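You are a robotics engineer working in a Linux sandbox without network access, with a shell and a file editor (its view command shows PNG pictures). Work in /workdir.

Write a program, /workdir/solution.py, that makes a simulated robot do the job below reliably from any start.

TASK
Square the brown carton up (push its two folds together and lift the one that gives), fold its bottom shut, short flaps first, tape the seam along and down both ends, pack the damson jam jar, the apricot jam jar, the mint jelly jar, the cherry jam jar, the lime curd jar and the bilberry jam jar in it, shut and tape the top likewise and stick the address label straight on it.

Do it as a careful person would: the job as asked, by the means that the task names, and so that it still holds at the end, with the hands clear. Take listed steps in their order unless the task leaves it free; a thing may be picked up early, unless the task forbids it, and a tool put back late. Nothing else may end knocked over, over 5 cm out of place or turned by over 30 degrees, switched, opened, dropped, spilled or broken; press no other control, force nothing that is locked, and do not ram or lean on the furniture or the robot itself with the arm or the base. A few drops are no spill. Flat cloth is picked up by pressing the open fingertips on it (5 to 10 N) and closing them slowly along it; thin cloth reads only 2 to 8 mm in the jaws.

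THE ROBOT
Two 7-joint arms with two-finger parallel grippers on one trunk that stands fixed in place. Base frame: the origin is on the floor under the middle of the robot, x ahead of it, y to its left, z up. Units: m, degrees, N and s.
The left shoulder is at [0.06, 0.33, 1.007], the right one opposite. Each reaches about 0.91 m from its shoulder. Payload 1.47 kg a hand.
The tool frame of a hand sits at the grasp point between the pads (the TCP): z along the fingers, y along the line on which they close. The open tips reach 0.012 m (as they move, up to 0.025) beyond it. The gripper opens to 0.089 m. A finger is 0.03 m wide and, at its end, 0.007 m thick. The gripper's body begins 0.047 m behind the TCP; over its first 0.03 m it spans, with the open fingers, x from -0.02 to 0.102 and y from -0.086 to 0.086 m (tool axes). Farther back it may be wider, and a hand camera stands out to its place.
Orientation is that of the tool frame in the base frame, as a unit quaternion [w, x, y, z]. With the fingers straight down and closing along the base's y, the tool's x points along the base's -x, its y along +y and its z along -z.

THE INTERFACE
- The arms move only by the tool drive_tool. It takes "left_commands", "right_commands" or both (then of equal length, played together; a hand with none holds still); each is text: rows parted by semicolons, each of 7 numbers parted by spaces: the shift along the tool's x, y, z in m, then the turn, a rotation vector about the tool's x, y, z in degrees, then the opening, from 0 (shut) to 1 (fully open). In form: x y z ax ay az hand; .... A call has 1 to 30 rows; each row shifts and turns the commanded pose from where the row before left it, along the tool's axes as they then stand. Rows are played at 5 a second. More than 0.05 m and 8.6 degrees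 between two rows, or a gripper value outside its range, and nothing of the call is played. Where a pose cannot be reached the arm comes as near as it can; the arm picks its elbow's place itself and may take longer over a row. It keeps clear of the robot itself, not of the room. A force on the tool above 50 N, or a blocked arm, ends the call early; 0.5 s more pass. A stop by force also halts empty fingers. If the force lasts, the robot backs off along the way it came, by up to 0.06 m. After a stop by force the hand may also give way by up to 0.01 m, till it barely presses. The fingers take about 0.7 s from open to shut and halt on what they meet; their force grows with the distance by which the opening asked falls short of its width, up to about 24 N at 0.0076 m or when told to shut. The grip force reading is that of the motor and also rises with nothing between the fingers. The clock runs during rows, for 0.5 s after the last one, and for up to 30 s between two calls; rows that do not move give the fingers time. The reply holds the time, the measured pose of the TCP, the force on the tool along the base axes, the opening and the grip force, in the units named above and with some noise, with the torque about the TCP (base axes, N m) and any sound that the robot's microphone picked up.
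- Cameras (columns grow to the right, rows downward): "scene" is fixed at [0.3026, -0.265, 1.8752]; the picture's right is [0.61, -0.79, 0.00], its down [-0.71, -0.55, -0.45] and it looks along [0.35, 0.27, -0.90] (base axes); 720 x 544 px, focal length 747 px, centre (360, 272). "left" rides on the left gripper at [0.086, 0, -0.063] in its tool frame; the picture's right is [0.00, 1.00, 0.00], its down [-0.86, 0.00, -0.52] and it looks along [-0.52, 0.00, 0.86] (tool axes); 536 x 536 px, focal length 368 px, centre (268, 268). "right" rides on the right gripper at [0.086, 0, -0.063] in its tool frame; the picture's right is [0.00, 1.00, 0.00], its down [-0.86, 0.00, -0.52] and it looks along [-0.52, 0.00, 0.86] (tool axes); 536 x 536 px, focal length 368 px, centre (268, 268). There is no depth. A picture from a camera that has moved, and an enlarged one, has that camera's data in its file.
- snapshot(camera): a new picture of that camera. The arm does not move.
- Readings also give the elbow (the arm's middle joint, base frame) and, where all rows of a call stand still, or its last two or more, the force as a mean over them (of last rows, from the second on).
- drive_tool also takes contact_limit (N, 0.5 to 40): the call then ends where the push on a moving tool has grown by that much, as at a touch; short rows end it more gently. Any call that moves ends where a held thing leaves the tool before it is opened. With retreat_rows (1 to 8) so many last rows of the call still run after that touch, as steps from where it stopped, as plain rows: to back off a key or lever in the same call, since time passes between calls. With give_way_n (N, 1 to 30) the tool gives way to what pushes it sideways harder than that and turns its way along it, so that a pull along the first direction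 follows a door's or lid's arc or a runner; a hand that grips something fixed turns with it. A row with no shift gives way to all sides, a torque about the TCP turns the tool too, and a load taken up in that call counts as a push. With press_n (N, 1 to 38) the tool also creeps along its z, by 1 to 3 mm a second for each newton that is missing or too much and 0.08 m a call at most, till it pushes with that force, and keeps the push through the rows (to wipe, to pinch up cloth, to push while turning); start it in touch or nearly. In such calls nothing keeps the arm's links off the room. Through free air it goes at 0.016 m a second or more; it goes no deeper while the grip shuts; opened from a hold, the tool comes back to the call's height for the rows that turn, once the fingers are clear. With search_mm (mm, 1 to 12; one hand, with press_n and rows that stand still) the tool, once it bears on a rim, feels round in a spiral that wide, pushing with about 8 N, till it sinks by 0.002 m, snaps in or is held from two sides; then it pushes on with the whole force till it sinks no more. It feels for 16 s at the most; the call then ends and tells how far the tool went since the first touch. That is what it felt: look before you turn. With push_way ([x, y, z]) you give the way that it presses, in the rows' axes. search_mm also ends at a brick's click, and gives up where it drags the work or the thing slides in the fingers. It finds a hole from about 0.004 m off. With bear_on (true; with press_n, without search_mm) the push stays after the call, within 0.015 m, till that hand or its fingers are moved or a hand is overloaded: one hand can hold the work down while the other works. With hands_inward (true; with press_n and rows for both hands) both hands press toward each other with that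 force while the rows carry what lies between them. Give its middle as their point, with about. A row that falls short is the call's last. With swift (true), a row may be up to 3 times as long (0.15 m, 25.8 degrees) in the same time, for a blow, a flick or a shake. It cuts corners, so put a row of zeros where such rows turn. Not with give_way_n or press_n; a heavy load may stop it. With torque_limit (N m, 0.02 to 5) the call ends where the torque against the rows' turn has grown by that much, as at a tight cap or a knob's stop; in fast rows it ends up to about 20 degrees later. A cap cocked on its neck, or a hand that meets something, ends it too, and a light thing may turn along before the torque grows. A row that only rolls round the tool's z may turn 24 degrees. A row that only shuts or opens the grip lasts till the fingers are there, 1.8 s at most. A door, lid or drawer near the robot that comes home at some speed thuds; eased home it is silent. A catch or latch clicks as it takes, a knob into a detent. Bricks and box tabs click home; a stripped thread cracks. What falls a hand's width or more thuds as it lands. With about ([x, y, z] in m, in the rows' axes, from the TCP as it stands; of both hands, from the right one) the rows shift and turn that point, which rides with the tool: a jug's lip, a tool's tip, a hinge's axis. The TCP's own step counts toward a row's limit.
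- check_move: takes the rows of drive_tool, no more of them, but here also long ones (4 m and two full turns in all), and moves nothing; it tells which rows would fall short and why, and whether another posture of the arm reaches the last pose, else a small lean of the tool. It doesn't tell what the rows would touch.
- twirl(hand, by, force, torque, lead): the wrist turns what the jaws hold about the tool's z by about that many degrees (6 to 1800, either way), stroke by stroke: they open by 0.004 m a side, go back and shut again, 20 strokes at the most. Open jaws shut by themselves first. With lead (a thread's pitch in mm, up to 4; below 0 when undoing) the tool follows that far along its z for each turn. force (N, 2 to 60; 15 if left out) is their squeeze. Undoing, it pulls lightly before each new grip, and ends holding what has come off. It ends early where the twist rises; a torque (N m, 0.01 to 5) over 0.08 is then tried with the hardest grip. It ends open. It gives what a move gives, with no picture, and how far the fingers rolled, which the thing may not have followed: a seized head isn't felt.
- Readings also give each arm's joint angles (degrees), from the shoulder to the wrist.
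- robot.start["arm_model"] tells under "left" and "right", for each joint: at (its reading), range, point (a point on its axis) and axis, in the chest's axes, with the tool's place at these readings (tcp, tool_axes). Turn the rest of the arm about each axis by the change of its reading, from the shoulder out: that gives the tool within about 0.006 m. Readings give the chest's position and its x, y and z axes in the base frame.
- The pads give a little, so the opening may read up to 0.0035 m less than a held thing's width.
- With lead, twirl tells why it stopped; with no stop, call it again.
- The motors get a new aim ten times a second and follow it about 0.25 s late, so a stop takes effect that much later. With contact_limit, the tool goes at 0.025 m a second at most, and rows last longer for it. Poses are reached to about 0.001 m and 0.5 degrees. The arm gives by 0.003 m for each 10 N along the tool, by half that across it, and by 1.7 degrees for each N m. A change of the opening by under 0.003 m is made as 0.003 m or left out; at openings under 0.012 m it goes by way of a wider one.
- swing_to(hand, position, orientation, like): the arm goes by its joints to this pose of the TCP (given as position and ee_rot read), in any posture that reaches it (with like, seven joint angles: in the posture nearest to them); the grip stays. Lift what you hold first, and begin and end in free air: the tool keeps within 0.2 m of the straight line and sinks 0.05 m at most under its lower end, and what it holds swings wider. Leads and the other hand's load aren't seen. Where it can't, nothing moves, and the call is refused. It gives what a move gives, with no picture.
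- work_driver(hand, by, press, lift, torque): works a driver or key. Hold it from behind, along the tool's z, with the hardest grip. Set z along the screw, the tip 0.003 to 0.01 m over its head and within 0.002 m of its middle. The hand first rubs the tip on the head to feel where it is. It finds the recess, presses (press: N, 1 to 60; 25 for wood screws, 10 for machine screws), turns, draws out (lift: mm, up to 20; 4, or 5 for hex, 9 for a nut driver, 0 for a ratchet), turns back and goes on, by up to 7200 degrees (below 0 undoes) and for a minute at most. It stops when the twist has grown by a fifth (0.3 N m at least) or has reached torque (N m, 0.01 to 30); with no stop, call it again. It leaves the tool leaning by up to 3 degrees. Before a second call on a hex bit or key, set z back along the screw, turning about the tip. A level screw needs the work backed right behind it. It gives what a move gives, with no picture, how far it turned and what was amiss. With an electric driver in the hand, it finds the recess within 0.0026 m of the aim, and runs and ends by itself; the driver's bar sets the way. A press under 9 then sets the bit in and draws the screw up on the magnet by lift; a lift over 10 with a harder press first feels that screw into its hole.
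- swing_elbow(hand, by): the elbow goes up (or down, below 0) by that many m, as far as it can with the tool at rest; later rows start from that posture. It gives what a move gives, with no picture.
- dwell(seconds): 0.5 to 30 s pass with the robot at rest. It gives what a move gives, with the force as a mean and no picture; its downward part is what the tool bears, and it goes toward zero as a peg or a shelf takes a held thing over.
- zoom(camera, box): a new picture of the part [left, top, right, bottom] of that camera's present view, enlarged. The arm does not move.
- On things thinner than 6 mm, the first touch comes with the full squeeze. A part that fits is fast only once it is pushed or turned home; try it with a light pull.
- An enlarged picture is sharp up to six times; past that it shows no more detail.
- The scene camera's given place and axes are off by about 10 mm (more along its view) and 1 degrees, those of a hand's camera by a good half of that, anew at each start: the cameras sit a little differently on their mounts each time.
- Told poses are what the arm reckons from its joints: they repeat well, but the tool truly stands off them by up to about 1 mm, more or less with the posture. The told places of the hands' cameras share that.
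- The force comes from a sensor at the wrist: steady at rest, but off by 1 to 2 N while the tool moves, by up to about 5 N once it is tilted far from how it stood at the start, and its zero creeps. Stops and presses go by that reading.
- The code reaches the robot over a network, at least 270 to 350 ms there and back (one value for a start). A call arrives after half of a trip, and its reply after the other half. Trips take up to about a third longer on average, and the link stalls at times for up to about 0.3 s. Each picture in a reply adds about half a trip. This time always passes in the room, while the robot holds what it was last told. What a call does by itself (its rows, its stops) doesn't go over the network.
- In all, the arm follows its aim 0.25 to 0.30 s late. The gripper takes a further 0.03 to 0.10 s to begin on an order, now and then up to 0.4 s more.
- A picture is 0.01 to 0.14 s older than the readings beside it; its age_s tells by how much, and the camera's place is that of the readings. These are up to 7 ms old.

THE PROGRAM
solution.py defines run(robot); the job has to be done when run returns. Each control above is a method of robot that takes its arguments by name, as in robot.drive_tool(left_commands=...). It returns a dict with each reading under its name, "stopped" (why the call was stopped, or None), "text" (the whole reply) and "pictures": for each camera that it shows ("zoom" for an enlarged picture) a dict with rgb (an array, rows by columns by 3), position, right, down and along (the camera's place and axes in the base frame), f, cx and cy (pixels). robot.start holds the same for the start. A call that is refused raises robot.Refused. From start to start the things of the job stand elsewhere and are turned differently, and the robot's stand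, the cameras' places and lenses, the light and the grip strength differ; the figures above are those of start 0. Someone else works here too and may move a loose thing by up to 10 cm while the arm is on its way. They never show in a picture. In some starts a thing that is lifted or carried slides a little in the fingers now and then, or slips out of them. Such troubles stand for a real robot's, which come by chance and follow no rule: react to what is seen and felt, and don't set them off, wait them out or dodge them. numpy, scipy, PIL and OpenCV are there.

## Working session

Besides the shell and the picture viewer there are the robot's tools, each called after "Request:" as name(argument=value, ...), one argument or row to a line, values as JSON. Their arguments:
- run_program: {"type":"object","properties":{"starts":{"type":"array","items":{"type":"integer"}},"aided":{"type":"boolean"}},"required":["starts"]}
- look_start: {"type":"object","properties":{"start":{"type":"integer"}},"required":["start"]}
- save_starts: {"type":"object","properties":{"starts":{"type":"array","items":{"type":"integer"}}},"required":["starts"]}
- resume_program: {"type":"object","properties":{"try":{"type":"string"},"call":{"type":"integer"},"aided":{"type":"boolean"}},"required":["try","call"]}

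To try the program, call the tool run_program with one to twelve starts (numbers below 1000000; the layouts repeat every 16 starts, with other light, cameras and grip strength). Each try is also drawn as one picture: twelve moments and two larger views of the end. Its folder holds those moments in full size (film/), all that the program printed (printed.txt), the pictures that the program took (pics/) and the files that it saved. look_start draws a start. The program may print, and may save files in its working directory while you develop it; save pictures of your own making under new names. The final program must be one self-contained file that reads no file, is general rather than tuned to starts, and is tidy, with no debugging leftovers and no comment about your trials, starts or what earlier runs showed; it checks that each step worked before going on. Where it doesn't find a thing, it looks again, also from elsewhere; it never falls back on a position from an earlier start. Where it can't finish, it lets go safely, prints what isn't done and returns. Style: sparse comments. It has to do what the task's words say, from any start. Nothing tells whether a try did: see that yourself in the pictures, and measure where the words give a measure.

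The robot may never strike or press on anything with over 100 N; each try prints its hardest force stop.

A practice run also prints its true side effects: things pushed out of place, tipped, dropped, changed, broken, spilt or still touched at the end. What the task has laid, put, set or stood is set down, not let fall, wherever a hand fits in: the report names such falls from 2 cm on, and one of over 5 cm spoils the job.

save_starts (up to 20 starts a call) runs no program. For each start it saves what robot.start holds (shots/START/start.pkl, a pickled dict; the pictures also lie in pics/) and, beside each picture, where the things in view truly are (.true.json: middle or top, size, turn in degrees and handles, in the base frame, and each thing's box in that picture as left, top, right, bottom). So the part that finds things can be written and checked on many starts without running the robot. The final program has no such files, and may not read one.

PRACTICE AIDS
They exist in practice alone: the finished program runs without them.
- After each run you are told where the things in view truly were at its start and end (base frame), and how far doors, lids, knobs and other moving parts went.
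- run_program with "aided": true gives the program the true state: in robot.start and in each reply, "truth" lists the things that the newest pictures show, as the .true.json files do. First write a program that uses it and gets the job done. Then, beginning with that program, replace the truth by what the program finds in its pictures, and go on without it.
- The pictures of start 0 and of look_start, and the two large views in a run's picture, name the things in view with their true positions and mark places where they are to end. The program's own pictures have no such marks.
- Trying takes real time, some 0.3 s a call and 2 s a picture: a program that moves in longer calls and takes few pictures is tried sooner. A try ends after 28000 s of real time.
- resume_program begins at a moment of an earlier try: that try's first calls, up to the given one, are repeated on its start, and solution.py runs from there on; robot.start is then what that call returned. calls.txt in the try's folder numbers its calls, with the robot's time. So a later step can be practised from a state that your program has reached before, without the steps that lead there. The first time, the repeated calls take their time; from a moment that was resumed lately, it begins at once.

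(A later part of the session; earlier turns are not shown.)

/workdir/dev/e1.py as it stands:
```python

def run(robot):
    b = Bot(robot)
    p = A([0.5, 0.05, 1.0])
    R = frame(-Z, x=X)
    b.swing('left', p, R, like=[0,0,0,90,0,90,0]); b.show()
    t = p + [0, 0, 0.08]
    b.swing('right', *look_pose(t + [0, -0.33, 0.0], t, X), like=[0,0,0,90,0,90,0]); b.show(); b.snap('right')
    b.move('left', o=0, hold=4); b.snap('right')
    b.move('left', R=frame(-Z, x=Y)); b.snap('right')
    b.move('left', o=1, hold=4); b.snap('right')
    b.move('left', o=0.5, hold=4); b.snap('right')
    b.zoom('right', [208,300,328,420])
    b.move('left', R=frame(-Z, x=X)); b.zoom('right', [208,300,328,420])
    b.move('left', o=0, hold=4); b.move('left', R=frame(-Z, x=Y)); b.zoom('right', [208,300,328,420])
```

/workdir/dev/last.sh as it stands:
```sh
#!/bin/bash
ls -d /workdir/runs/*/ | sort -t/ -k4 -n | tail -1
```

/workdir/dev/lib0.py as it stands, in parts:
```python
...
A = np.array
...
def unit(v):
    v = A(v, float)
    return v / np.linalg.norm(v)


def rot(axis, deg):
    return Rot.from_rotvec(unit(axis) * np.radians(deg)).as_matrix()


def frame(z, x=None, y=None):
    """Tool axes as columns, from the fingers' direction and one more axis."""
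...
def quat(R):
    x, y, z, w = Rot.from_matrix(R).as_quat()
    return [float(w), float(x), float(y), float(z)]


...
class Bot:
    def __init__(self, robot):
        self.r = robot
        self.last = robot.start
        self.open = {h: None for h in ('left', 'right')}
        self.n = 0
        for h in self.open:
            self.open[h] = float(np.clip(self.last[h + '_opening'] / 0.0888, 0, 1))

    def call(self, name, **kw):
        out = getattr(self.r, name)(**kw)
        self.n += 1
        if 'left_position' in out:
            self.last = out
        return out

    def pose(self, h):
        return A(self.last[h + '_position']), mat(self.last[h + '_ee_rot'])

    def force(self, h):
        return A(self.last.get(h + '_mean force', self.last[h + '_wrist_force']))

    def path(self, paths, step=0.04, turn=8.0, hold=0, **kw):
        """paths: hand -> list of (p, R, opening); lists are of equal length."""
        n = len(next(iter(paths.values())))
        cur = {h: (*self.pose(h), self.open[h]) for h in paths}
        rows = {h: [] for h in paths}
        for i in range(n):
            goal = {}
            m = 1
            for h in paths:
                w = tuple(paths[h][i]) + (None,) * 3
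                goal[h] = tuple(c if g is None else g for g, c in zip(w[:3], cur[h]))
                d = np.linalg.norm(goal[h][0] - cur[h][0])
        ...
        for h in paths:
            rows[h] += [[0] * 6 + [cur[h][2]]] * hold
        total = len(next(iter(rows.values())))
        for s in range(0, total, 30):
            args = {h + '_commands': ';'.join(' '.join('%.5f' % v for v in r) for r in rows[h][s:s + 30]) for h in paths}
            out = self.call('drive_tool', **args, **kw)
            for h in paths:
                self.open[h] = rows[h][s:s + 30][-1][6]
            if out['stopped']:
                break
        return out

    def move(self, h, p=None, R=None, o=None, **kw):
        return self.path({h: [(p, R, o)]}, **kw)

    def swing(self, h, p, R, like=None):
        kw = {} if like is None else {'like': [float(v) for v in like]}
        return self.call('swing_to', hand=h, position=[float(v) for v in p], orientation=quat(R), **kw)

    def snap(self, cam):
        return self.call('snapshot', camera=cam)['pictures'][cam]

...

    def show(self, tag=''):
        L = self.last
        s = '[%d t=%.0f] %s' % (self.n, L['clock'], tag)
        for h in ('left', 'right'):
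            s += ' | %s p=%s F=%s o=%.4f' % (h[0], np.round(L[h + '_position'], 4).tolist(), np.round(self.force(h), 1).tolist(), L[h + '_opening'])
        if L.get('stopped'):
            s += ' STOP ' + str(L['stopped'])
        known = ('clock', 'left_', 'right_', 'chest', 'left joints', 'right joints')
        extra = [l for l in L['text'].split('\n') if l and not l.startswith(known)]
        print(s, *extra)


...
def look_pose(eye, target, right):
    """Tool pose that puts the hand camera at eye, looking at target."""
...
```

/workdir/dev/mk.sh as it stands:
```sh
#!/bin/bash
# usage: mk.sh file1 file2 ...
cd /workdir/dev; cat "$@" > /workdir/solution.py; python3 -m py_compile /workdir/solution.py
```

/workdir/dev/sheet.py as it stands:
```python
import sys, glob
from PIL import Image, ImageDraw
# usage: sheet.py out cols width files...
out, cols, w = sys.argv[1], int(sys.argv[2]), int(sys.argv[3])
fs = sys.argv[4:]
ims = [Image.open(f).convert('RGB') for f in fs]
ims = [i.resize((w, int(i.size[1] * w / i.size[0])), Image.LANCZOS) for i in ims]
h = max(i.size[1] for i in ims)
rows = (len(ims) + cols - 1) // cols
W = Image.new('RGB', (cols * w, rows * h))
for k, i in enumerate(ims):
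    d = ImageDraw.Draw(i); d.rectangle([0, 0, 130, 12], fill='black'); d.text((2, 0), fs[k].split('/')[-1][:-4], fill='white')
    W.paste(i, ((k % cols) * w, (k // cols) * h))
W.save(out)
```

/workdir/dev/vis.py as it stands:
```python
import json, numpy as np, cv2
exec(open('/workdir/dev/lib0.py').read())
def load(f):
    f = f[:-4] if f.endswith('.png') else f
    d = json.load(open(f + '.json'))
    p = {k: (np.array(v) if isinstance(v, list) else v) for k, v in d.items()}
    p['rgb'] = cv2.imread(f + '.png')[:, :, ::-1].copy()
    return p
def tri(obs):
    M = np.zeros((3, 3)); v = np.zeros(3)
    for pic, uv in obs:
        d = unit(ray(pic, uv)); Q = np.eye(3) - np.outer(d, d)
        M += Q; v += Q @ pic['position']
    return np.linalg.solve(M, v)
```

View /workdir/tmp/a.png

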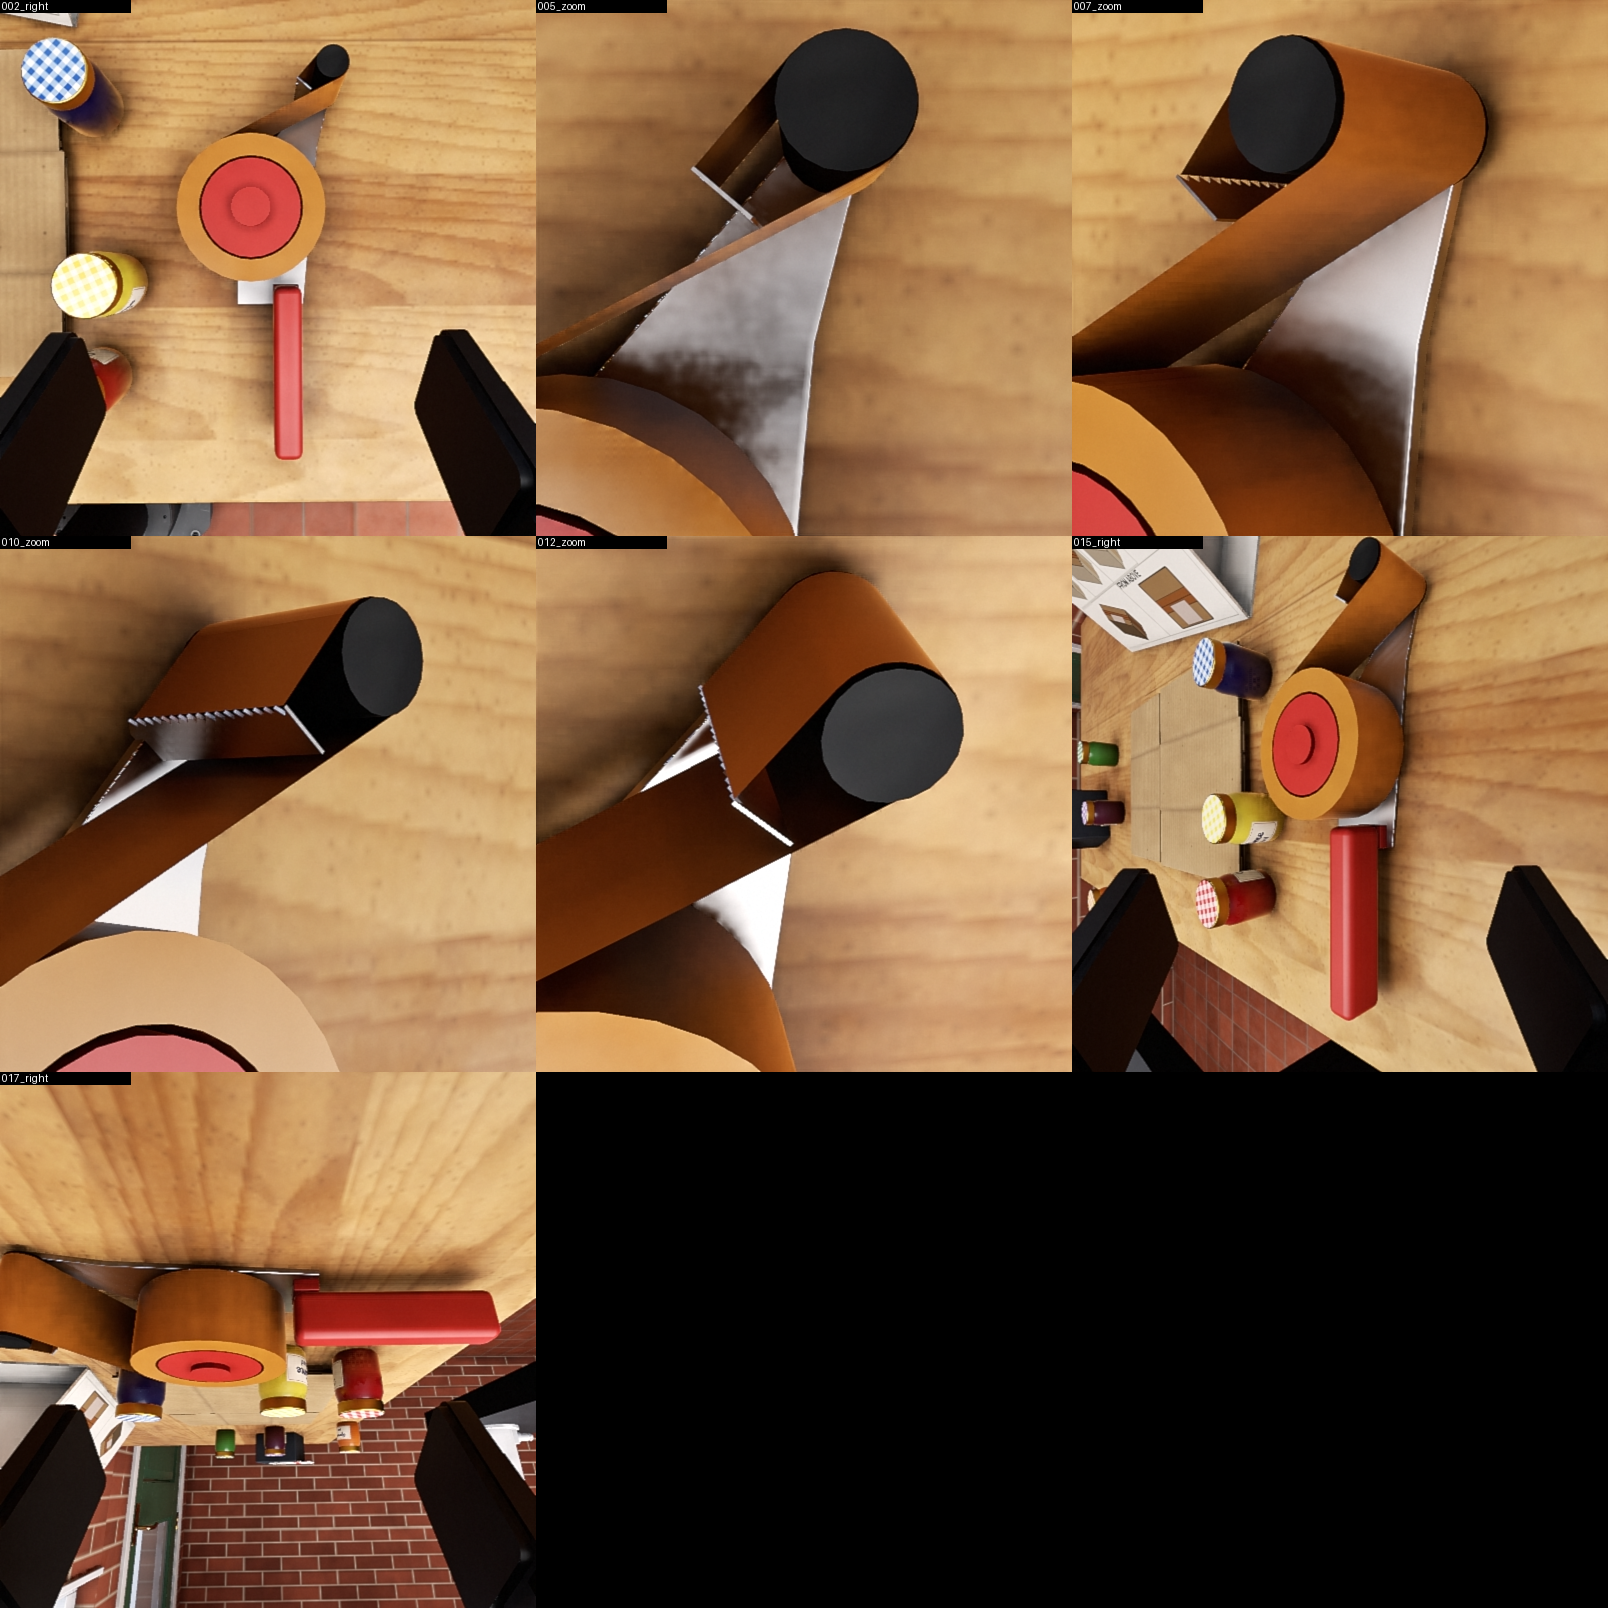

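```bash
cd /workdir/dev; cat > lib1.py <<'EOF'


class Kin:
    """One arm's kinematics, from the robot's own description of it."""

    def __init__(self, model, chest):
        self.at = np.radians(model['at'])
        self.lo, self.hi = np.radians(A(model['range']).T)
        self.pts = A(model['point']) + chest
        self.axes = A([unit(a) for a in model['axis']])
        self.tcp = A(model['tcp']) + chest
        self.R0 = Rot.from_matrix(A(model['tool_axes']).T).as_matrix()
        self.K = A([np.cross(np.eye(3), a) for a in self.axes])
        self.KK = self.K @ self.K

    def fk(self, q):
        d = (q - self.at)[:, None, None]
        Q = np.eye(3) + np.sin(d) * self.K + (1 - np.cos(d)) * self.KK
        R, t = np.eye(3), np.zeros(3)
        pts, axes = np.empty((7, 3)), np.empty((7, 3))
        for i in range(7):
            pts[i], axes[i] = R @ self.pts[i] + t, R @ self.axes[i]
            R = R @ Q[i]
            t = pts[i] - R @ self.pts[i]
        return R @ self.tcp + t, R @ self.R0, pts, axes

    def ik(self, p, R, q, steps=60, centre=0.0):
        q = A(q, float)
        mid, half = (self.lo + self.hi) / 2, (self.hi - self.lo) / 2
        for k in range(steps):
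            p1, R1, pts, axes = self.fk(q)
            e = np.r_[p - p1, 0.3 * cv2.Rodrigues(R @ R1.T)[0].ravel()]
            size = np.linalg.norm(e)
            pull = centre if k < steps - 10 else 0.0
            if size < 2e-4 and not pull:
                return q
            J = np.vstack([np.cross(axes, p1 - pts).T, 0.3 * axes.T])
            Ji = J.T @ np.linalg.inv(J @ J.T + 2e-4 * np.eye(6))
            dq = Ji @ (e * min(1, 0.1 / (size + 1e-9)))
            dq -= (np.eye(7) - Ji @ J) @ (pull * ((q - mid) / half) ** 3)
            q = np.clip(q + np.clip(dq, -0.4, 0.4), self.lo + 0.04, self.hi - 0.04)
        return q if size < 1e-3 else None

    def margin(self, q):
        return np.degrees(np.minimum(q - self.lo, self.hi - q).min())

    def postures(self, p, R, n=24):
        rng = np.random.default_rng(0)
        out = []
        for _ in range(n):
            q = rng.uniform([-1.2, -0.6, -1.2, 1.2, -2.5, -1.2, -2.5], [1.2, 1.2, 1.2, 2.4, 2.5, 2.6, 2.5])
            q = self.ik(p, R, q, centre=0.15)
            if q is not None:
                out.append(q)
        return out
EOF
cat >> vis.py <<'EOF'
exec(open('/workdir/dev/lib1.py').read())
import pickle
_d = pickle.load(open('/workdir/shots/0/start.pkl', 'rb'))
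KIN = {h: Kin(_d['arm_model'][h], np.array(_d['chest position'])) for h in ('left', 'right')}
np.set_printoptions(precision=3, suppress=True, linewidth=160)
def reach(h, p, R, n=16):
    k = KIN[h]; qs = k.postures(np.array(p, float), R, n)
    qs.sort(key=lambda q: -k.margin(q))
    seen = []
    for q in qs:
        if all(np.abs(q - s).max() > 0.5 for s in seen):
            seen.append(q); pts = k.fk(q)[2]
            print('  ', h, np.degrees(q).round(), 'margin %.0f' % k.margin(q), 'elbow', pts[3], 'wrist', pts[5])
    if not qs: print('  ', h, 'none')
EOF
python3 - <<'EOF'
exec(open('/workdir/dev/vis.py').read())
import time
print(KIN['right'].fk(np.radians([-66.0, -9.9, 59.8, 133.9, 29.6, 22.3, -28.8]))[:2])
t0=time.time()
t=A([0.5,0.05,1.08])
for r in (X,-X,Z,-Z):
    print(r); reach('right',*look_pose(t + [0, -0.33, 0.0], t, r))
print(time.time()-t0)
EOF
```

```text
(array([ 0.587, -0.384,  0.97 ]), array([[ 0.856, -0.001,  0.517],
       [-0.002, -1.   ,  0.002],
       [ 0.517, -0.002, -0.856]]))
[1. 0. 0.]
   right [ -57.   41.   49.  125.   78.   99. -147.] margin 28 elbow [ 0.211 -0.493  1.205] wrist [ 0.458 -0.426  0.966]
   right [   3.   30.  -18.  124.   99.  131. -147.] margin 28 elbow [ 0.252 -0.335  1.235] wrist [ 0.459 -0.426  0.966]
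   right [ 127.  -88. -112.   98. -132.  -68.   45.] margin 27 elbow [ 0.275 -0.535  0.996] wrist [ 0.553 -0.365  0.865]
   right [  64.  100.  -73.  126. -113.  147.  -51.] margin 18 elbow [ 0.231 -0.096  0.941] wrist [ 0.441 -0.368  0.87 ]
   right [ -46.   75.   54.  101. -116.  -80.   34.] margin 15 elbow [ 0.292 -0.51   1.053] wrist [ 0.543 -0.36   0.858]
[-1. -0. -0.]
   right [-41.  -7.  31. 114.  61.  90.  69.] margin 67 elbow [ 0.085 -0.316  1.303] wrist [ 0.429 -0.379  1.272]
   right [ -6.  -6.  -2. 114.  58.  87.  71.] margin 67 elbow [ 0.082 -0.334  1.304] wrist [ 0.428 -0.38   1.27 ]
   right [ 24.  -7. -29. 114.  56.  84.  72.] margin 67 elbow [ 0.08  -0.349  1.303] wrist [ 0.428 -0.381  1.269]
   right [ 133.  -39. -114.   78. -156.  -73.  -86.] margin 19 elbow [ 0.23  -0.445  1.223] wrist [ 0.576 -0.39   1.253]
   right [134. -75. -60.  80. 142. -77. -41.] margin 18 elbow [ 0.286 -0.495  1.107] wrist [ 0.55  -0.363  1.298]
   right [  35.  105. -130.  116. -141.  165.  141.] margin 13 elbow [ 0.322 -0.195  0.965] wrist [ 0.452 -0.423  1.198]
   right [ -18.   25.   13.   82. -127.  -85. -106.] margin 10 elbow [ 0.224 -0.37   1.252] wrist [ 0.573 -0.404  1.231]
[0. 0. 1.]
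   right [ -2.  39. -11.  78.  74. 130. 145.] margin 30 elbow [ 0.282 -0.349  1.204] wrist [ 0.615 -0.425  1.124]
   right [ 128.  -98.  -73.   85.  -10.   91. -164.] margin 11 elbow [ 0.279 -0.53   0.98 ] wrist [ 0.606 -0.431  1.06 ]
   right [  27.  108. -115.   78. -107.  155. -128.] margin 10 elbow [ 0.336 -0.242  0.938] wrist [ 0.628 -0.417  1.02 ]
   right [ -54.   93.  102.   85.   -4.   91. -168.] margin 7 elbow [ 0.276 -0.535  1.001] wrist [ 0.605 -0.431  1.065]
[-0. -0. -1.]
   right [ 23. -31. -28. 156. 100.  59. -45.] margin 25 elbow [-0.031 -0.395  1.283] wrist [ 0.286 -0.365  1.134]
   right [ -9. -27.   0. 157. 105.  73. -42.] margin 24 elbow [-0.025 -0.316  1.292] wrist [ 0.283 -0.364  1.131]
   right [ 77. -85. -81. 164. -21.  -4.  31.] margin 17 elbow [ 0.047 -0.626  1.039] wrist [ 0.276 -0.359  1.041]
   right [ 77. -85. -71. 164.  18.  -4.   2.] margin 17 elbow [ 0.044 -0.624  1.052] wrist [ 0.266 -0.353  1.078]
   right [  2.   9. -17. 147. -74. -86. 115.] margin 9 elbow [ 0.155 -0.342  1.289] wrist [ 0.358 -0.409  1.011]
   right [ -97. -114.   83.  164. -154.  133.   35.] margin 2 elbow [ 0.146 -0.068  0.895] wrist [ 0.278 -0.36   1.037]
   right [  83.  116.  -96.  164. -152.  132.   37.] margin 2 elbow [ 0.147 -0.073  0.885] wrist [ 0.279 -0.361  1.035]
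0.3604464530944824
```

```bash
cd /workdir/dev; sed -i 's/t, X), like=\[0,0,0,90,0,90,0\]/t, -X), like=[-6,-6,0,114,58,87,71]/' e1.py; sed -i 's/\[208,300,328,420\]/[208,120,328,240]/g' e1.py; ./mk.sh lib0.py e1.py
```

```text
(no output)
```

Request:
run_program(
  starts=[0],
)

```text
start 0: the program ran to its end; ended at 31 s after 17 calls; force stops 0; side effects: none; picture: runs/007_start0/film.png
truly, at the start (base frame, m): damson jam jar middle [0.541, 0.4, 0.772], turned -57.0 degrees; brown carton inside top [0.614, 0.098, 0.828], turned -103.0 degrees; apricot jam jar middle [0.628, 0.28, 0.772], turned 77.0 degrees; mint jelly jar middle [0.796, 0.273, 0.772], turned -26.0 degrees; cherry jam jar middle [0.567, -0.23, 0.772], turned -108.0 degrees; lime curd jar middle [0.673, -0.253, 0.772], turned -77.0 degrees; bilberry jam jar middle [0.878, -0.228, 0.772], turned 134.0 degrees; address label middle [0.658, 0.421, 0.816], turned -83.0 degrees; brown carton left bottom flap middle [0.578, 0.142, 0.749], turned to 0.0 degrees (shut 90.0, open 0.0); brown carton front bottom flap middle [0.566, 0.108, 0.742], turned to 0.0 degrees (shut 90.0, open 0.0); brown carton left wall middle [0.666, 0.122, 0.749], turned to 2.0 degrees (shut 90.0, open 0.0)
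truly, at the end (base frame, m): damson jam jar middle [0.541, 0.4, 0.772], turned -57.0 degrees; brown carton inside top [0.614, 0.098, 0.828], turned -103.0 degrees; apricot jam jar middle [0.628, 0.28, 0.772], turned 77.0 degrees; mint jelly jar middle [0.796, 0.273, 0.772], turned -26.0 degrees; lime curd jar middle [0.673, -0.253, 0.772], turned -77.0 degrees; bilberry jam jar middle [0.878, -0.228, 0.772], turned 134.0 degrees; address label middle [0.658, 0.421, 0.816], turned -83.0 degrees; brown carton back bottom flap middle [0.529, -0.057, 0.752], turned to 0.0 degrees (shut 90.0, open 0.0); brown carton front bottom flap middle [0.566, 0.108, 0.742], turned to 0.0 degrees (shut 90.0, open 0.0); brown carton left bottom flap middle [0.578, 0.142, 0.749], turned to 0.0 degrees (shut 90.0, open 0.0); brown carton right bottom flap middle [0.525, -0.092, 0.745], turned to -0.0 degrees (shut 90.0, open 0.0); brown carton back wall middle [0.621, -0.078, 0.752], turned to 178.0 degrees (shut 90.0, open 0.0); brown carton left wall middle [0.666, 0.122, 0.749], turned to 2.0 degrees (shut 90.0, open 0.0); brown carton back top flap middle [0.712, -0.099, 0.752], turned to 0.0 degrees (shut 90.0, open 0.0); brown carton front top flap middle [0.75, 0.067, 0.742], turned to 0.0 degrees (shut 90.0, open 0.0); brown carton left top flap middle [0.753, 0.102, 0.749], turned to 0.0 degrees (shut 90.0, open 0.0)
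truly, parts that move: brown carton left bottom flap turns from 90 (shut) to 0 (open) degrees: 0 at the start, 0 to 0 on the way, 0 at the end; brown carton front bottom flap turns from 90 (shut) to 0 (open) degrees: 0 at the start, 0 to 0 on the way, 0 at the end; brown carton left wall turns from 90 (shut) to 0 (open) degrees: 2 at the start, 2 to 2 on the way, 2 at the end; brown carton back bottom flap turns from 90 (shut) to 0 (open) degrees: 0 at the start, 0 to 0 on the way, 0 at the end; brown carton right bottom flap turns from 90 (shut) to 0 (open) degrees: -0 at the start, -0 to -0 on the way, -0 at the end; brown carton back wall turns from 90 (shut) to 0 (open) degrees: 178 at the start, 178 to 178 on the way, 178 at the end; brown carton back top flap turns from 90 (shut) to 0 (open) degrees: 0 at the start, 0 to 0 on the way, 0 at the end; brown carton front top flap turns from 90 (shut) to 0 (open) degrees: 0 at the start, 0 to 0 on the way, 0 at the end
[1 t=5]  | l p=[0.5002, 0.0495, 0.9995] F=[-0.3, 0.1, -0.1] o=0.0888 | r p=[0.388, -0.5598, 1.0859] F=[-0.2, 0.0, -0.3] o=0.0888
[2 t=7]  | l p=[0.5001, 0.0498, 0.9998] F=[-0.2, 0.2, -0.1] o=0.0888 | r p=[0.5003, -0.1809, 1.1203] F=[-0.1, 0.0, -2.1] o=0.0888
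```

```bash
cd $(/workdir/dev/last.sh); pwd; python3 /workdir/dev/sheet.py /workdir/tmp/a.png 4 480 $(ls pics/*.png | grep -v 000_ | grep -v scene)
```

```text
/workdir/runs/007_start0
```

View /workdir/tmp/a.png

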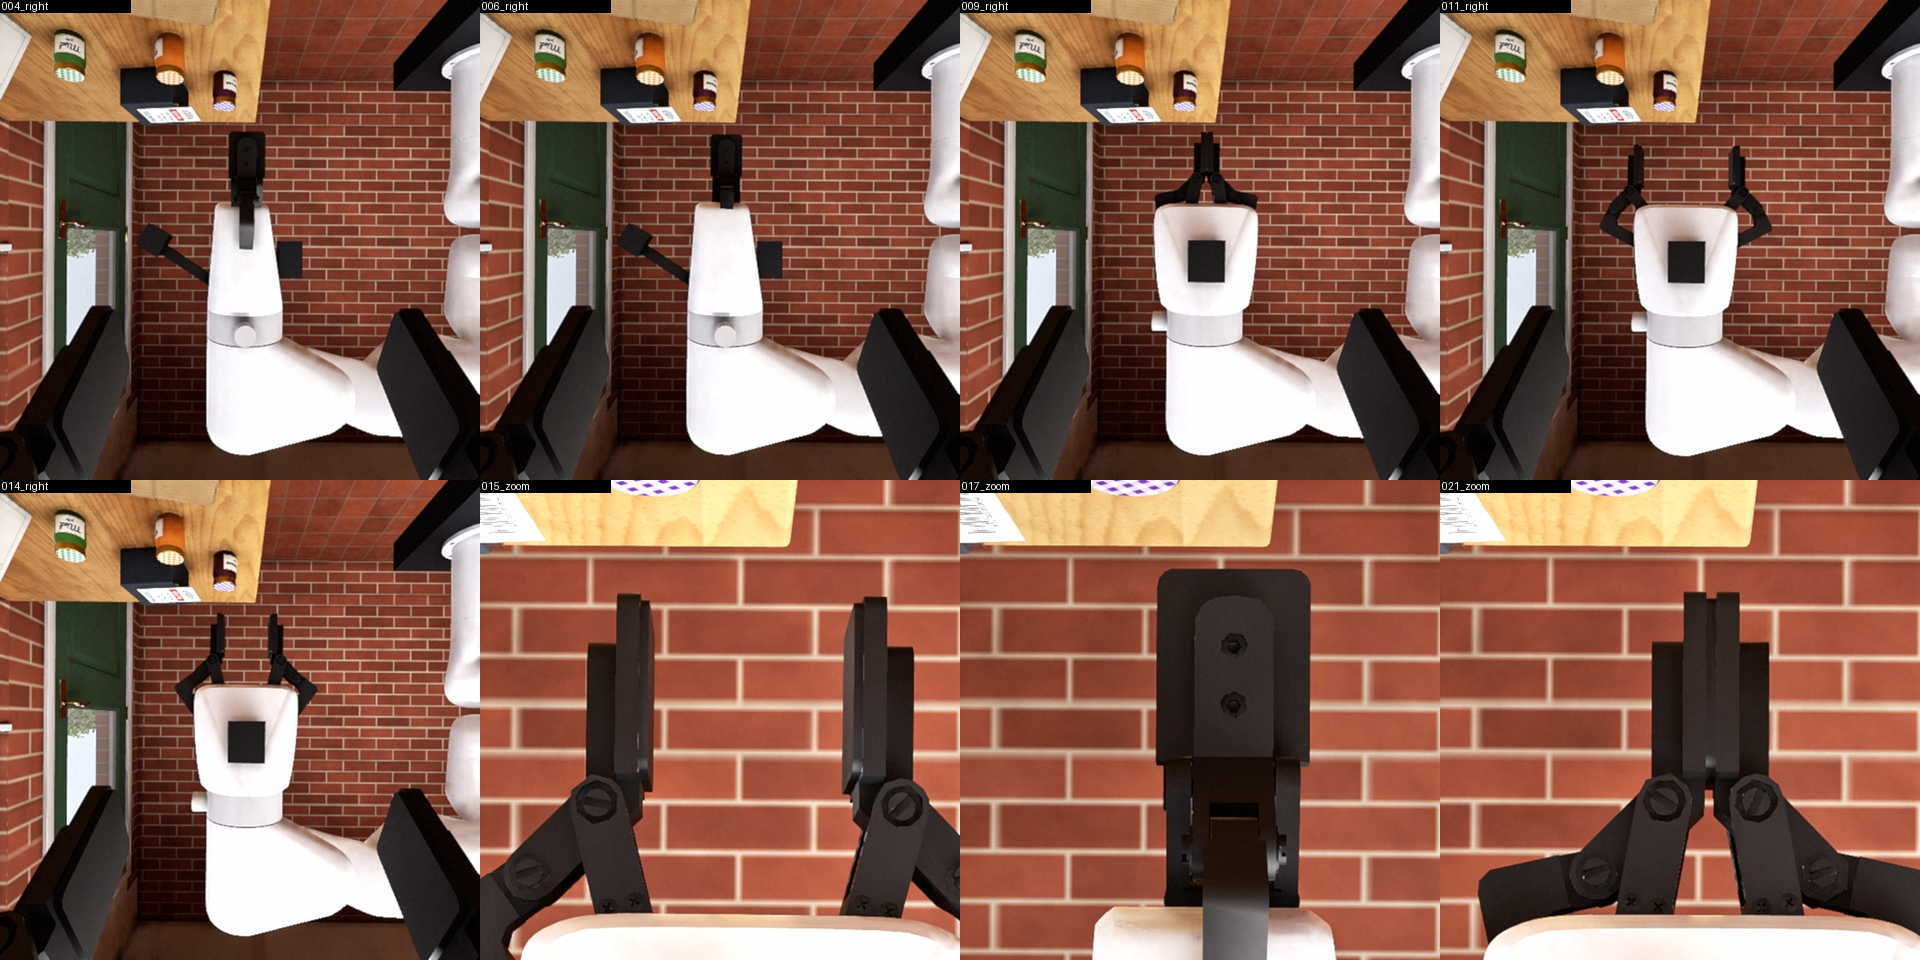

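```bash
cd /workdir/dev; cat > dbg.py <<'EOF'


import pickle, os


def truth(b):
    return {t['name']: t for t in b.last.get('truth', [])}


def angles(b):
    s = []
    for n, t in truth(b).items():
        if 'now' in t:
            w = n.split()[2:]
            s.append('%s%s=%.0f' % (w[0][0].upper(), w[1][0], t['now']))
    T = truth(b)
    if 'brown carton' in T:
        t = T['brown carton']
        s.append('root %s yaw %s tilt %s' % (t['centre'], t['yaw'], t.get('tilt')))
    print('     ', ' '.join(sorted(s)))


def tip(o):
    s = 0.0888 * o
    return 0.025 - 0.055 * (1 - np.sqrt(1 - ((s / 2 - 0.0005) / 0.055 - 0.08) ** 2)) if False else float(np.interp(o, [0, .25, .5, .75, 1], [.025, .0248, .0228, .0187, .012]))
EOF
cat > e1.py <<'EOF'

def run(robot):
    b = Bot(robot)
    cx, yl, yr = 0.605, 0.205, -0.205
    o = 0.5
    RL = frame(-Z, x=-Y); RR = frame(-Z, x=-Y)
    b.swing('left', [cx, yl + 0.03, 0.95], RL, like=[0,0,0,90,0,90,0])
    b.swing('right', [cx, yr - 0.03, 0.95], RR, like=[0,0,0,90,0,90,0])
    print(b.last['left_joint angles'], b.last['right_joint angles'])
    b.path({'left': [(A([cx, yl + 0.024, 0.775]), RL, o)], 'right': [(A([cx, yr - 0.024, 0.775]), RR, o)]}, hold=3)
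    b.snap('scene'); b.snap('left'); angles(b)
    zt = {}
    for h in ('left', 'right'):
        p, R = b.pose(h)
        b.move(h, p - [0, 0, 0.02], step=0.002, contact_limit=3); b.show('touch')
        zt[h] = b.pose(h)[0][2]
        b.move(h, b.pose(h)[0] + [0, 0, 0.002], hold=3); b.show('up')
    for k in range(14):
        pl, pr = b.pose('left')[0], b.pose('right')[0]
        b.path({'left': [(pl - 0.001 * Y,)], 'right': [(pr + 0.001 * Y,)]}, hold=2); b.show('in'); angles(b)
        if b.force('left')[1] > 8 and b.force('right')[1] < -8 or abs(b.force('left')[1]) > 15: break
    b.snap('left')
EOF
./mk.sh lib0.py dbg.py e1.py
```

```text
(no output)
```

Request:
run_program(
  starts=[7],
  aided=true,
)

```text
start 7: the program ran to its end; ended at 41 s after 24 calls; force stops 0; side effects: jam carton is still touched; jam carton right is still touched; jam carton left is still touched; picture: runs/008_start7/film.png
truly, at the start (base frame, m): damson jam jar middle [0.458, 0.333, 0.772], turned 129.0 degrees; brown carton inside top [0.56, 0.085, 0.828], turned -90.0 degrees; apricot jam jar middle [0.779, 0.159, 0.772], turned -10.0 degrees; mint jelly jar middle [0.763, 0.256, 0.772], turned -133.0 degrees; cherry jam jar middle [0.784, -0.215, 0.772], turned -85.0 degrees; lime curd jar middle [0.489, -0.253, 0.772], turned 7.0 degrees; bilberry jam jar middle [0.695, -0.262, 0.772], turned -99.0 degrees; address label middle [0.63, 0.385, 0.816], turned -90.0 degrees; brown carton left bottom flap middle [0.515, 0.12, 0.749], turned to 0.0 degrees (shut 90.0, open 0.0); brown carton back bottom flap middle [0.511, -0.085, 0.752], turned to 0.0 degrees (shut 90.0, open 0.0); brown carton front bottom flap middle [0.511, 0.085, 0.742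], turned to 0.0 degrees (shut 90.0, open 0.0); brown carton left wall middle [0.605, 0.12, 0.749], turned to 2.0 degrees (shut 90.0, open 0.0); brown carton back wall middle [0.605, -0.085, 0.752], turned to 178.0 degrees (shut 90.0, open 0.0); label feeder middle [0.656, 0.385, 0.777], turned -90.0 degrees; brown carton left top flap middle [0.695, 0.12, 0.749], turned to 0.0 degrees (shut 90.0, open 0.0)
truly, at the end (base frame, m): damson jam jar middle [0.458, 0.333, 0.772], turned 129.0 degrees; brown carton inside top [0.561, 0.085, 0.828], turned -90.0 degrees; apricot jam jar middle [0.779, 0.159, 0.772], turned -10.0 degrees; mint jelly jar middle [0.763, 0.256, 0.772], turned -133.0 degrees; cherry jam jar middle [0.784, -0.215, 0.772], turned -85.0 degrees; lime curd jar middle [0.489, -0.253, 0.772], turned 7.0 degrees; bilberry jam jar middle [0.695, -0.262, 0.772], turned -99.0 degrees; address label middle [0.63, 0.385, 0.816], turned -90.0 degrees; brown carton left wall middle [0.605, 0.12, 0.749], turned to 2.0 degrees (shut 90.0, open 0.0); brown carton right wall middle [0.605, -0.121, 0.745], turned to 2.0 degrees (shut 90.0, open 0.0); brown carton left bottom flap middle [0.515, 0.12, 0.749], turned to 0.0 degrees (shut 90.0, open 0.0); brown carton back wall middle [0.605, -0.085, 0.752], turned to 178.0 degrees (shut 90.0, open 0.0); brown carton left top flap middle [0.695, 0.12, 0.749], turned to 0.0 degrees (shut 90.0, open 0.0); brown carton right bottom flap middle [0.515, -0.12, 0.745], turned to -0.0 degrees (shut 90.0, open 0.0); brown carton right top flap middle [0.695, -0.12, 0.745], turned to -0.0 degrees (shut 90.0, open 0.0); brown carton back bottom flap middle [0.511, -0.085, 0.752], turned to 0.0 degrees (shut 90.0, open 0.0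)
truly, parts that move: brown carton left bottom flap turns from 90 (shut) to 0 (open) degrees: 0 at the start, 0 to 0 on the way, 0 at the end; brown carton back bottom flap turns from 90 (shut) to 0 (open) degrees: 0 at the start, 0 to 0 on the way, 0 at the end; brown carton front bottom flap turns from 90 (shut) to 0 (open) degrees: 0 at the start, 0 to 0 on the way, 0 at the end; brown carton left wall turns from 90 (shut) to 0 (open) degrees: 2 at the start, 2 to 2 on the way, 2 at the end; brown carton back wall turns from 90 (shut) to 0 (open) degrees: 178 at the start, 178 to 178 on the way, 178 at the end; brown carton left top flap turns from 90 (shut) to 0 (open) degrees: 0 at the start, 0 to 0 on the way, 0 at the end; brown carton front top flap turns from 90 (shut) to 0 (open) degrees: 0 at the start, 0 to 0 on the way, 0 at the end; brown carton back top flap turns from 90 (shut) to 0 (open) degrees: 0 at the start, 0 to 0 on the way, 0 at the end
.7653] F=[-0.1, 0.1, 0.0] o=0.0439
      Bt=0 Bw=178 Lb=0 Lt=0 Lw=2 root [0.605, 0.085, 0.742] yaw -90.0 tilt 0
[13 t=26] in | l p=[0.605, 0.2255, 0.7662] F=[-0.1, -0.1, 0.1] o=0.0439 | r p=[0.6045, -0.2251, 0.7656] F=[-0.0, 0.1, 0.0] o=0.0439
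      Bb=0 Bw=178 Lb=0 Lt=0 Lw=2 root [0.605, 0.085, 0.742] yaw -90.0 tilt 0
[14 t=27] in | l p=[0.6048, 0.224, 0.7661] F=[-0.2, 0.0, -0.1] o=0.0439 | r p=[0.6049, -0.2243, 0.7653] F=[-0.0, 0.1, 0.2] o=0.0439
      Bb=0 Bt=0 Bw=178 Lb=0 Lt=0 Lw=2 root [0.605, 0.085, 0.742] yaw -90.0 tilt 0
[15 t=29] in | l p=[0.6047, 0.2224, 0.7661] F=[-0.1, 0.0, -0.0] o=0.0439 | r p=[0.6052, -0.223, 0.7657] F=[-0.2, -0.1, 0.2] o=0.0439
      Bt=0 Bw=178 Fb=0 Lb=0 Lt=0 Lw=2 root [0.605, 0.085, 0.742] yaw -90.0 tilt 0
[16 t=30] in | l p=[0.6047, 0.2224, 0.7661] F=[-0.1, 0.1, 0.1] o=0.0439 | r p=[0.6046, -0.2223, 0.7656] F=[-0.3, -0.2, 0.0] o=0.0439
      Bb=0 Bt=0 Bw=178 Lb=0 Lt=0 Lw=2 root [0.605, 0.085, 0.742] yaw -90.0 tilt 0
[17 t=32] in | l p=[0.6044, 0.2211, 0.7662] F=[0.0, 0.1, -0.0] o=0.0439 | r p=[0.6046, -0.221, 0.7655] F=[-0.1, 0.1, -0.0] o=0.0439
      Bb=0 Bt=0 Bw=178 Fb=0 Lb=0 Lt=0 Lw=2 root [0.605, 0.085, 0.742] yaw -90.0 tilt 0
[18 t=33] in | l p=[0.6045, 0.2199, 0.7664] F=[-0.1, 0.5, 0.1] o=0.0439 | r p=[0.6054, -0.2202, 0.7654] F=[-0.0, -0.2, -0.0] o=0.0439
      Bb=0 Bt=0 Bw=178 Fb=0 Lb=0 Lt=0 Lw=2 root [0.605, 0.085, 0.742] yaw -90.0 tilt 0
[19 t=34] in | l p=[0.605, 0.2201, 0.7663] F=[-0.5, 1.9, 0.4] o=0.0439 | r p=[0.605, -0.2198, 0.7654] F=[0.2, -2.1, -0.3] o=0.0439
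      Bb=0 Bt=0 Bw=178 Fb=0 Lb=0 Lt=0 Lw=2 root [0.605, 0.085, 0.742] yaw -90.0 tilt 0
[20 t=36] in | l p=[0.605, 0.2201, 0.7664] F=[-0.4, 3.2, 0.4] o=0.0439 | r p=[0.6047, -0.2198, 0.7656] F=[0.4, -3.4, -0.4] o=0.0439
      Bb=0 Bt=0 Bw=178 Fb=0 Lb=0 Lt=0 Lw=2 root [0.605, 0.085, 0.742] yaw -90.0 tilt 0
[21 t=37] in | l p=[0.605, 0.2199, 0.7664] F=[-0.6, 4.7, 0.8] o=0.0439 | r p=[0.605, -0.2199, 0.7656] F=[0.1, -4.4, -0.4] o=0.0439
      Bb=0 Bt=0 Bw=178 Fb=0 Lb=0 Lt=0 Lw=2 root [0.605, 0.085, 0.742] yaw -90.0 tilt 0
[22 t=39] in | l p=[0.6049, 0.2198, 0.7661] F=[-0.6, 6.2, 1.0] o=0.0439 | r p=[0.6052, -0.2201, 0.7657] F=[0.2, -5.6, -0.5] o=0.0439
      Bb=0 Bt=0 Bw=178 Fb=0 Lb=0 Lt=0 Lw=2 root [0.605, 0.085, 0.742] yaw -90.0 tilt 0
[23 t=40] in | l p=[0.6049, 0.2198, 0.7661] F=[-0.7, 6.5, 1.1] o=0.0439 | r p=[0.6051, -0.2201, 0.7657] F=[0.3, -6.6, -0.5] o=0.0439
      Bb=0 Bt=0 Bw=178 Fb=0 Lb=0 Lt=0 Lw=2 root [0.605, 0.085, 0.742] yaw -90.0 tilt 0
```

```bash
cd $(/workdir/dev/last.sh); grep -v '^   ' printed.txt | cut -c1-330 | head -12; python3 /workdir/dev/sheet.py /workdir/tmp/a.png 3 536 $(ls pics/*.png | grep -v 000_ )
```

```text
[-31.1, 23.2, 48.4, 98.2, -18.8, 67.0, -67.3] [66.4, 39.6, -74.7, 96.0, 39.3, 75.7, 74.5]
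[6 t=14] touch | l p=[0.6048, 0.2291, 0.764] F=[-0.1, 0.0, 0.7] o=0.0439 | r p=[0.6047, -0.2289, 0.7755] F=[-0.2, -0.1, 0.3] o=0.0439 STOP stopped in row 7 (left hand): the force on the tool changed by as much as was asked; the commanded pose now lies on the row's line, as far along as the tool got stopped in row 7 (left hand): 
[7 t=16] up | l p=[0.6047, 0.229, 0.7663] F=[0.0, -0.0, 0.0] o=0.0439 | r p=[0.6047, -0.229, 0.7755] F=[-0.2, -0.0, 0.3] o=0.0439
[8 t=18] touch | l p=[0.6047, 0.2291, 0.7663] F=[0.1, 0.0, 0.2] o=0.0439 | r p=[0.605, -0.2288, 0.7637] F=[-0.2, -0.1, 0.5] o=0.0439 STOP stopped in row 8 (right hand): the force on the tool changed by as much as was asked; the commanded pose now lies on the row's line, as far along as the tool got stopped in row 8 (right hand):
[9 t=20] up | l p=[0.6047, 0.2291, 0.7663] F=[0.0, -0.0, 0.1] o=0.0439 | r p=[0.6051, -0.2289, 0.7655] F=[-0.0, 0.2, -0.1] o=0.0439
[10 t=21] in | l p=[0.6044, 0.2279, 0.7661] F=[0.0, -0.0, 0.2] o=0.0439 | r p=[0.6043, -0.2281, 0.7654] F=[-0.1, 0.1, -0.1] o=0.0439
[11 t=23] in | l p=[0.6044, 0.2279, 0.7661] F=[-0.0, 0.0, 0.1] o=0.0439 | r p=[0.605, -0.2274, 0.7656] F=[-0.2, 0.1, -0.2] o=0.0439
[12 t=24] in | l p=[0.6043, 0.2264, 0.7661] F=[-0.2, -0.0, 0.2] o=0.0439 | r p=[0.605, -0.2258, 0.7653] F=[-0.1, 0.1, 0.0] o=0.0439
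[13 t=26] in | l p=[0.605, 0.2255, 0.7662] F=[-0.1, -0.1, 0.1] o=0.0439 | r p=[0.6045, -0.2251, 0.7656] F=[-0.0, 0.1, 0.0] o=0.0439
[14 t=27] in | l p=[0.6048, 0.224, 0.7661] F=[-0.2, 0.0, -0.1] o=0.0439 | r p=[0.6049, -0.2243, 0.7653] F=[-0.0, 0.1, 0.2] o=0.0439
[15 t=29] in | l p=[0.6047, 0.2224, 0.7661] F=[-0.1, 0.0, -0.0] o=0.0439 | r p=[0.6052, -0.223, 0.7657] F=[-0.2, -0.1, 0.2] o=0.0439
[16 t=30] in | l p=[0.6047, 0.2224, 0.7661] F=[-0.1, 0.1, 0.1] o=0.0439 | r p=[0.6046, -0.2223, 0.7656] F=[-0.3, -0.2, 0.0] o=0.0439
```

View /workdir/tmp/a.png

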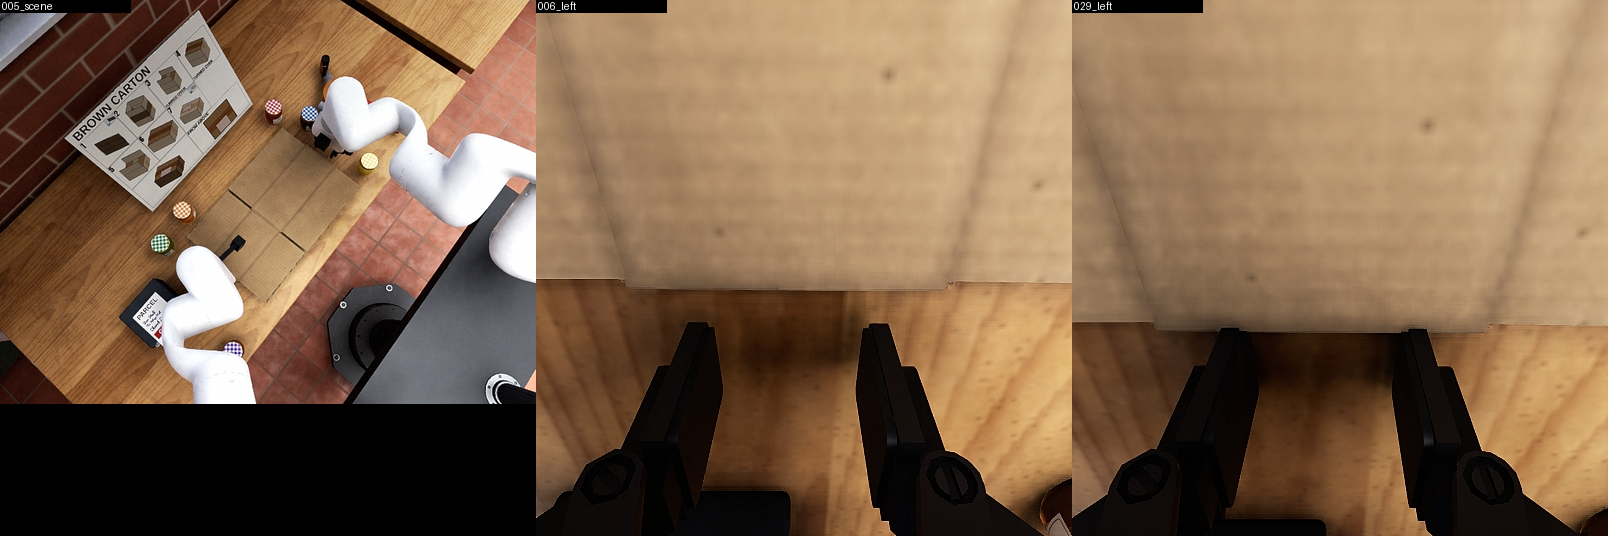

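```bash
cd /workdir/dev; python3 - <<'EOF'
s=open('lib0.py').read()
s=s.replace("""            self.open[h] = float(np.clip(self.last[h + '_opening'] / 0.0888, 0, 1))
""","""            self.open[h] = float(np.clip(self.last[h + '_opening'] / 0.0888, 0, 1))
        self.aim = {h: self.pose(h) for h in self.open}
""")
s=s.replace("cur = {h: (*self.pose(h), self.open[h]) for h in paths}","cur = {h: (*self.aim[h], self.open[h]) for h in paths}")
s=s.replace("""            if out['stopped']:
                break
        return out
""","""            short = 'out of reach' in out['text']
            if out['stopped'] or short:
                break
        free = any(k in kw for k in ('press_n', 'give_way_n'))
        for h in paths:
            self.aim[h] = self.pose(h) if out['stopped'] or short or free else cur[h][:2]
        return out
""")
s=s.replace("""        return self.call('swing_to', hand=h, position=[float(v) for v in p], orientation=quat(R), **kw)
""","""        out = self.call('swing_to', hand=h, position=[float(v) for v in p], orientation=quat(R), **kw)
        self.aim[h] = self.pose(h) if out['stopped'] else (A(p, float), R)
        return out
""")
a=s.index("    def show("); e=s.index("CAM_P =")
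s=s[:a]+'''    def show(self, tag='', hands=('left', 'right')):
        L = self.last
        s = '[%d t=%.0f] %s' % (self.n, L['clock'], tag)
        f = lambda v, k: ' '.join(('%.' + str(k) + 'f') % x for x in v)
        for h in hands:
            s += ' | %s %s e(%s) F(%s) o=%.1f' % (h[0].upper(), f(L[h + '_position'], 3), f(1000 * (self.pose(h)[0] - self.aim[h][0]), 1), f(self.force(h), 1), 1000 * L[h + '_opening'])
        if L.get('stopped'):
            s += ' STOP'
        known = ('clock', 'left_', 'right_', 'chest', 'left joints', 'right joints')
        extra = [l[:130] for l in L['text'].split('\\n') if l and not l.startswith(known) and 'as much as was asked' not in l]
        print(s, *extra)


'''+s[e:]
open('lib0.py','w').write(s)
s=open('dbg.py').read()
s=s[:s.index('def tip(o)')]+'''def tip(o):
    return float(np.interp(o, [0, .25, .5, .75, 1], [.025, .0248, .0235, .019, .012]))


def save(b, name, **kw):
    pickle.dump(dict(kw, aim=b.aim, open=b.open, n=b.n), open(name + '.pkl', 'wb'))
    print('SAVED', name, 'at call', b.n)


def restore(b, run, name):
    import glob
    d = pickle.load(open(glob.glob('/workdir/runs/%03d_*' % run)[0] + '/' + name + '.pkl', 'rb'))
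    b.aim, b.open, b.n = d['aim'], d['open'], d['n']
    return d
'''
open('dbg.py','w').write(s)
EOF
cat > e1.py <<'EOF'

def run(robot):
    import time; t0 = time.time()
    b = Bot(robot)
    cx, yl, yr = 0.605, 0.205, -0.205
    o = 0.5
    RL = frame(-Z, x=-Y); RR = frame(-Z, x=-Y)
    b.swing('left', [cx, yl + 0.03, 0.95], RL, like=[0,0,0,90,0,90,0])
    b.swing('right', [cx, yr - 0.03, 0.95], RR, like=[0,0,0,90,0,90,0])
    b.snap('scene')
    b.path({'left': [(A([cx, yl + 0.024, 0.79]), RL, o)], 'right': [(A([cx, yr - 0.024, 0.79]), RR, o)]}, hold=3)
    b.path({'left': [(A([cx, yl + 0.024, 0.766]), RL, o)], 'right': [(A([cx, yr - 0.024, 0.766]), RR, o)]}, hold=3, step=0.01)
    b.show()
    pen = 0.004
    b.path({'left': [(A([cx, yl + 0.015 - pen, 0.766]), RL, o)], 'right': [(A([cx, yr - 0.015 + pen, 0.766]), RR, o)]}, hold=3, step=0.003)
    b.show('pinch')
    save(b, 'pinch')
    def poses(phi):
        f = np.radians(phi)
        shift = 0.17 * (1 - np.cos(f)) * min(1, 0.6)
        fl = A([cx, yl - shift, 0.744])
        fr = fl + A([0, -0.24 - 0.17 * np.cos(f), 0.17 * np.sin(f) - 0.17 * np.sin(np.radians(2)) + 0.004])
        diag = np.degrees(np.arctan2(fr[2] - fl[2], fl[1] - fr[1]))
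        R2 = rot(X, -diag) @ RR
        p2 = fr - R2 @ A([-0.015 + pen, 0, tip(o) - 0.006 - 0.01 * min(1, phi / 60)])
        t = max(0, phi - 45) * 0.9
        R1 = rot(X, -t) @ RL
        p1 = fl - R1 @ A([0.015, 0, tip(o)])
        p1[2] += 0.0025 + 0.74 - (p1 + R1 @ A([-0.015, 0, tip(o)]))[2]
        h = (p1 + R1 @ A([0.015, 0, tip(o)]))[2] - 0.744
        p1[1] -= pen + (h / np.tan(f) if phi > 45 else 0)
        return (p1, R1), (p2, R2)
    last = 2
    for phi in [4, 8, 15, 25, 40, 55, 70, 80, 90]:
        P = [poses(a) for a in np.linspace(last, phi, 5)[1:]]
        last = phi
        b.path({'left': [p[0] for p in P], 'right': [p[1] for p in P]}, hold=2)
        b.show('phi %d' % phi); angles(b)
    b.snap('scene'); angles(b)
    save(b, 'sq')
    for phi in [80, 70, 60, 50]:
        P = [poses(a) for a in np.linspace(last, phi, 5)[1:]]
        last = phi
        b.path({'left': [p[0] for p in P], 'right': [p[1] for p in P]}, hold=2)
        b.show('phi %d' % phi); angles(b)
    print(time.time() - t0)
EOF
./mk.sh lib0.py dbg.py e1.py
```

```text
(no output)
```

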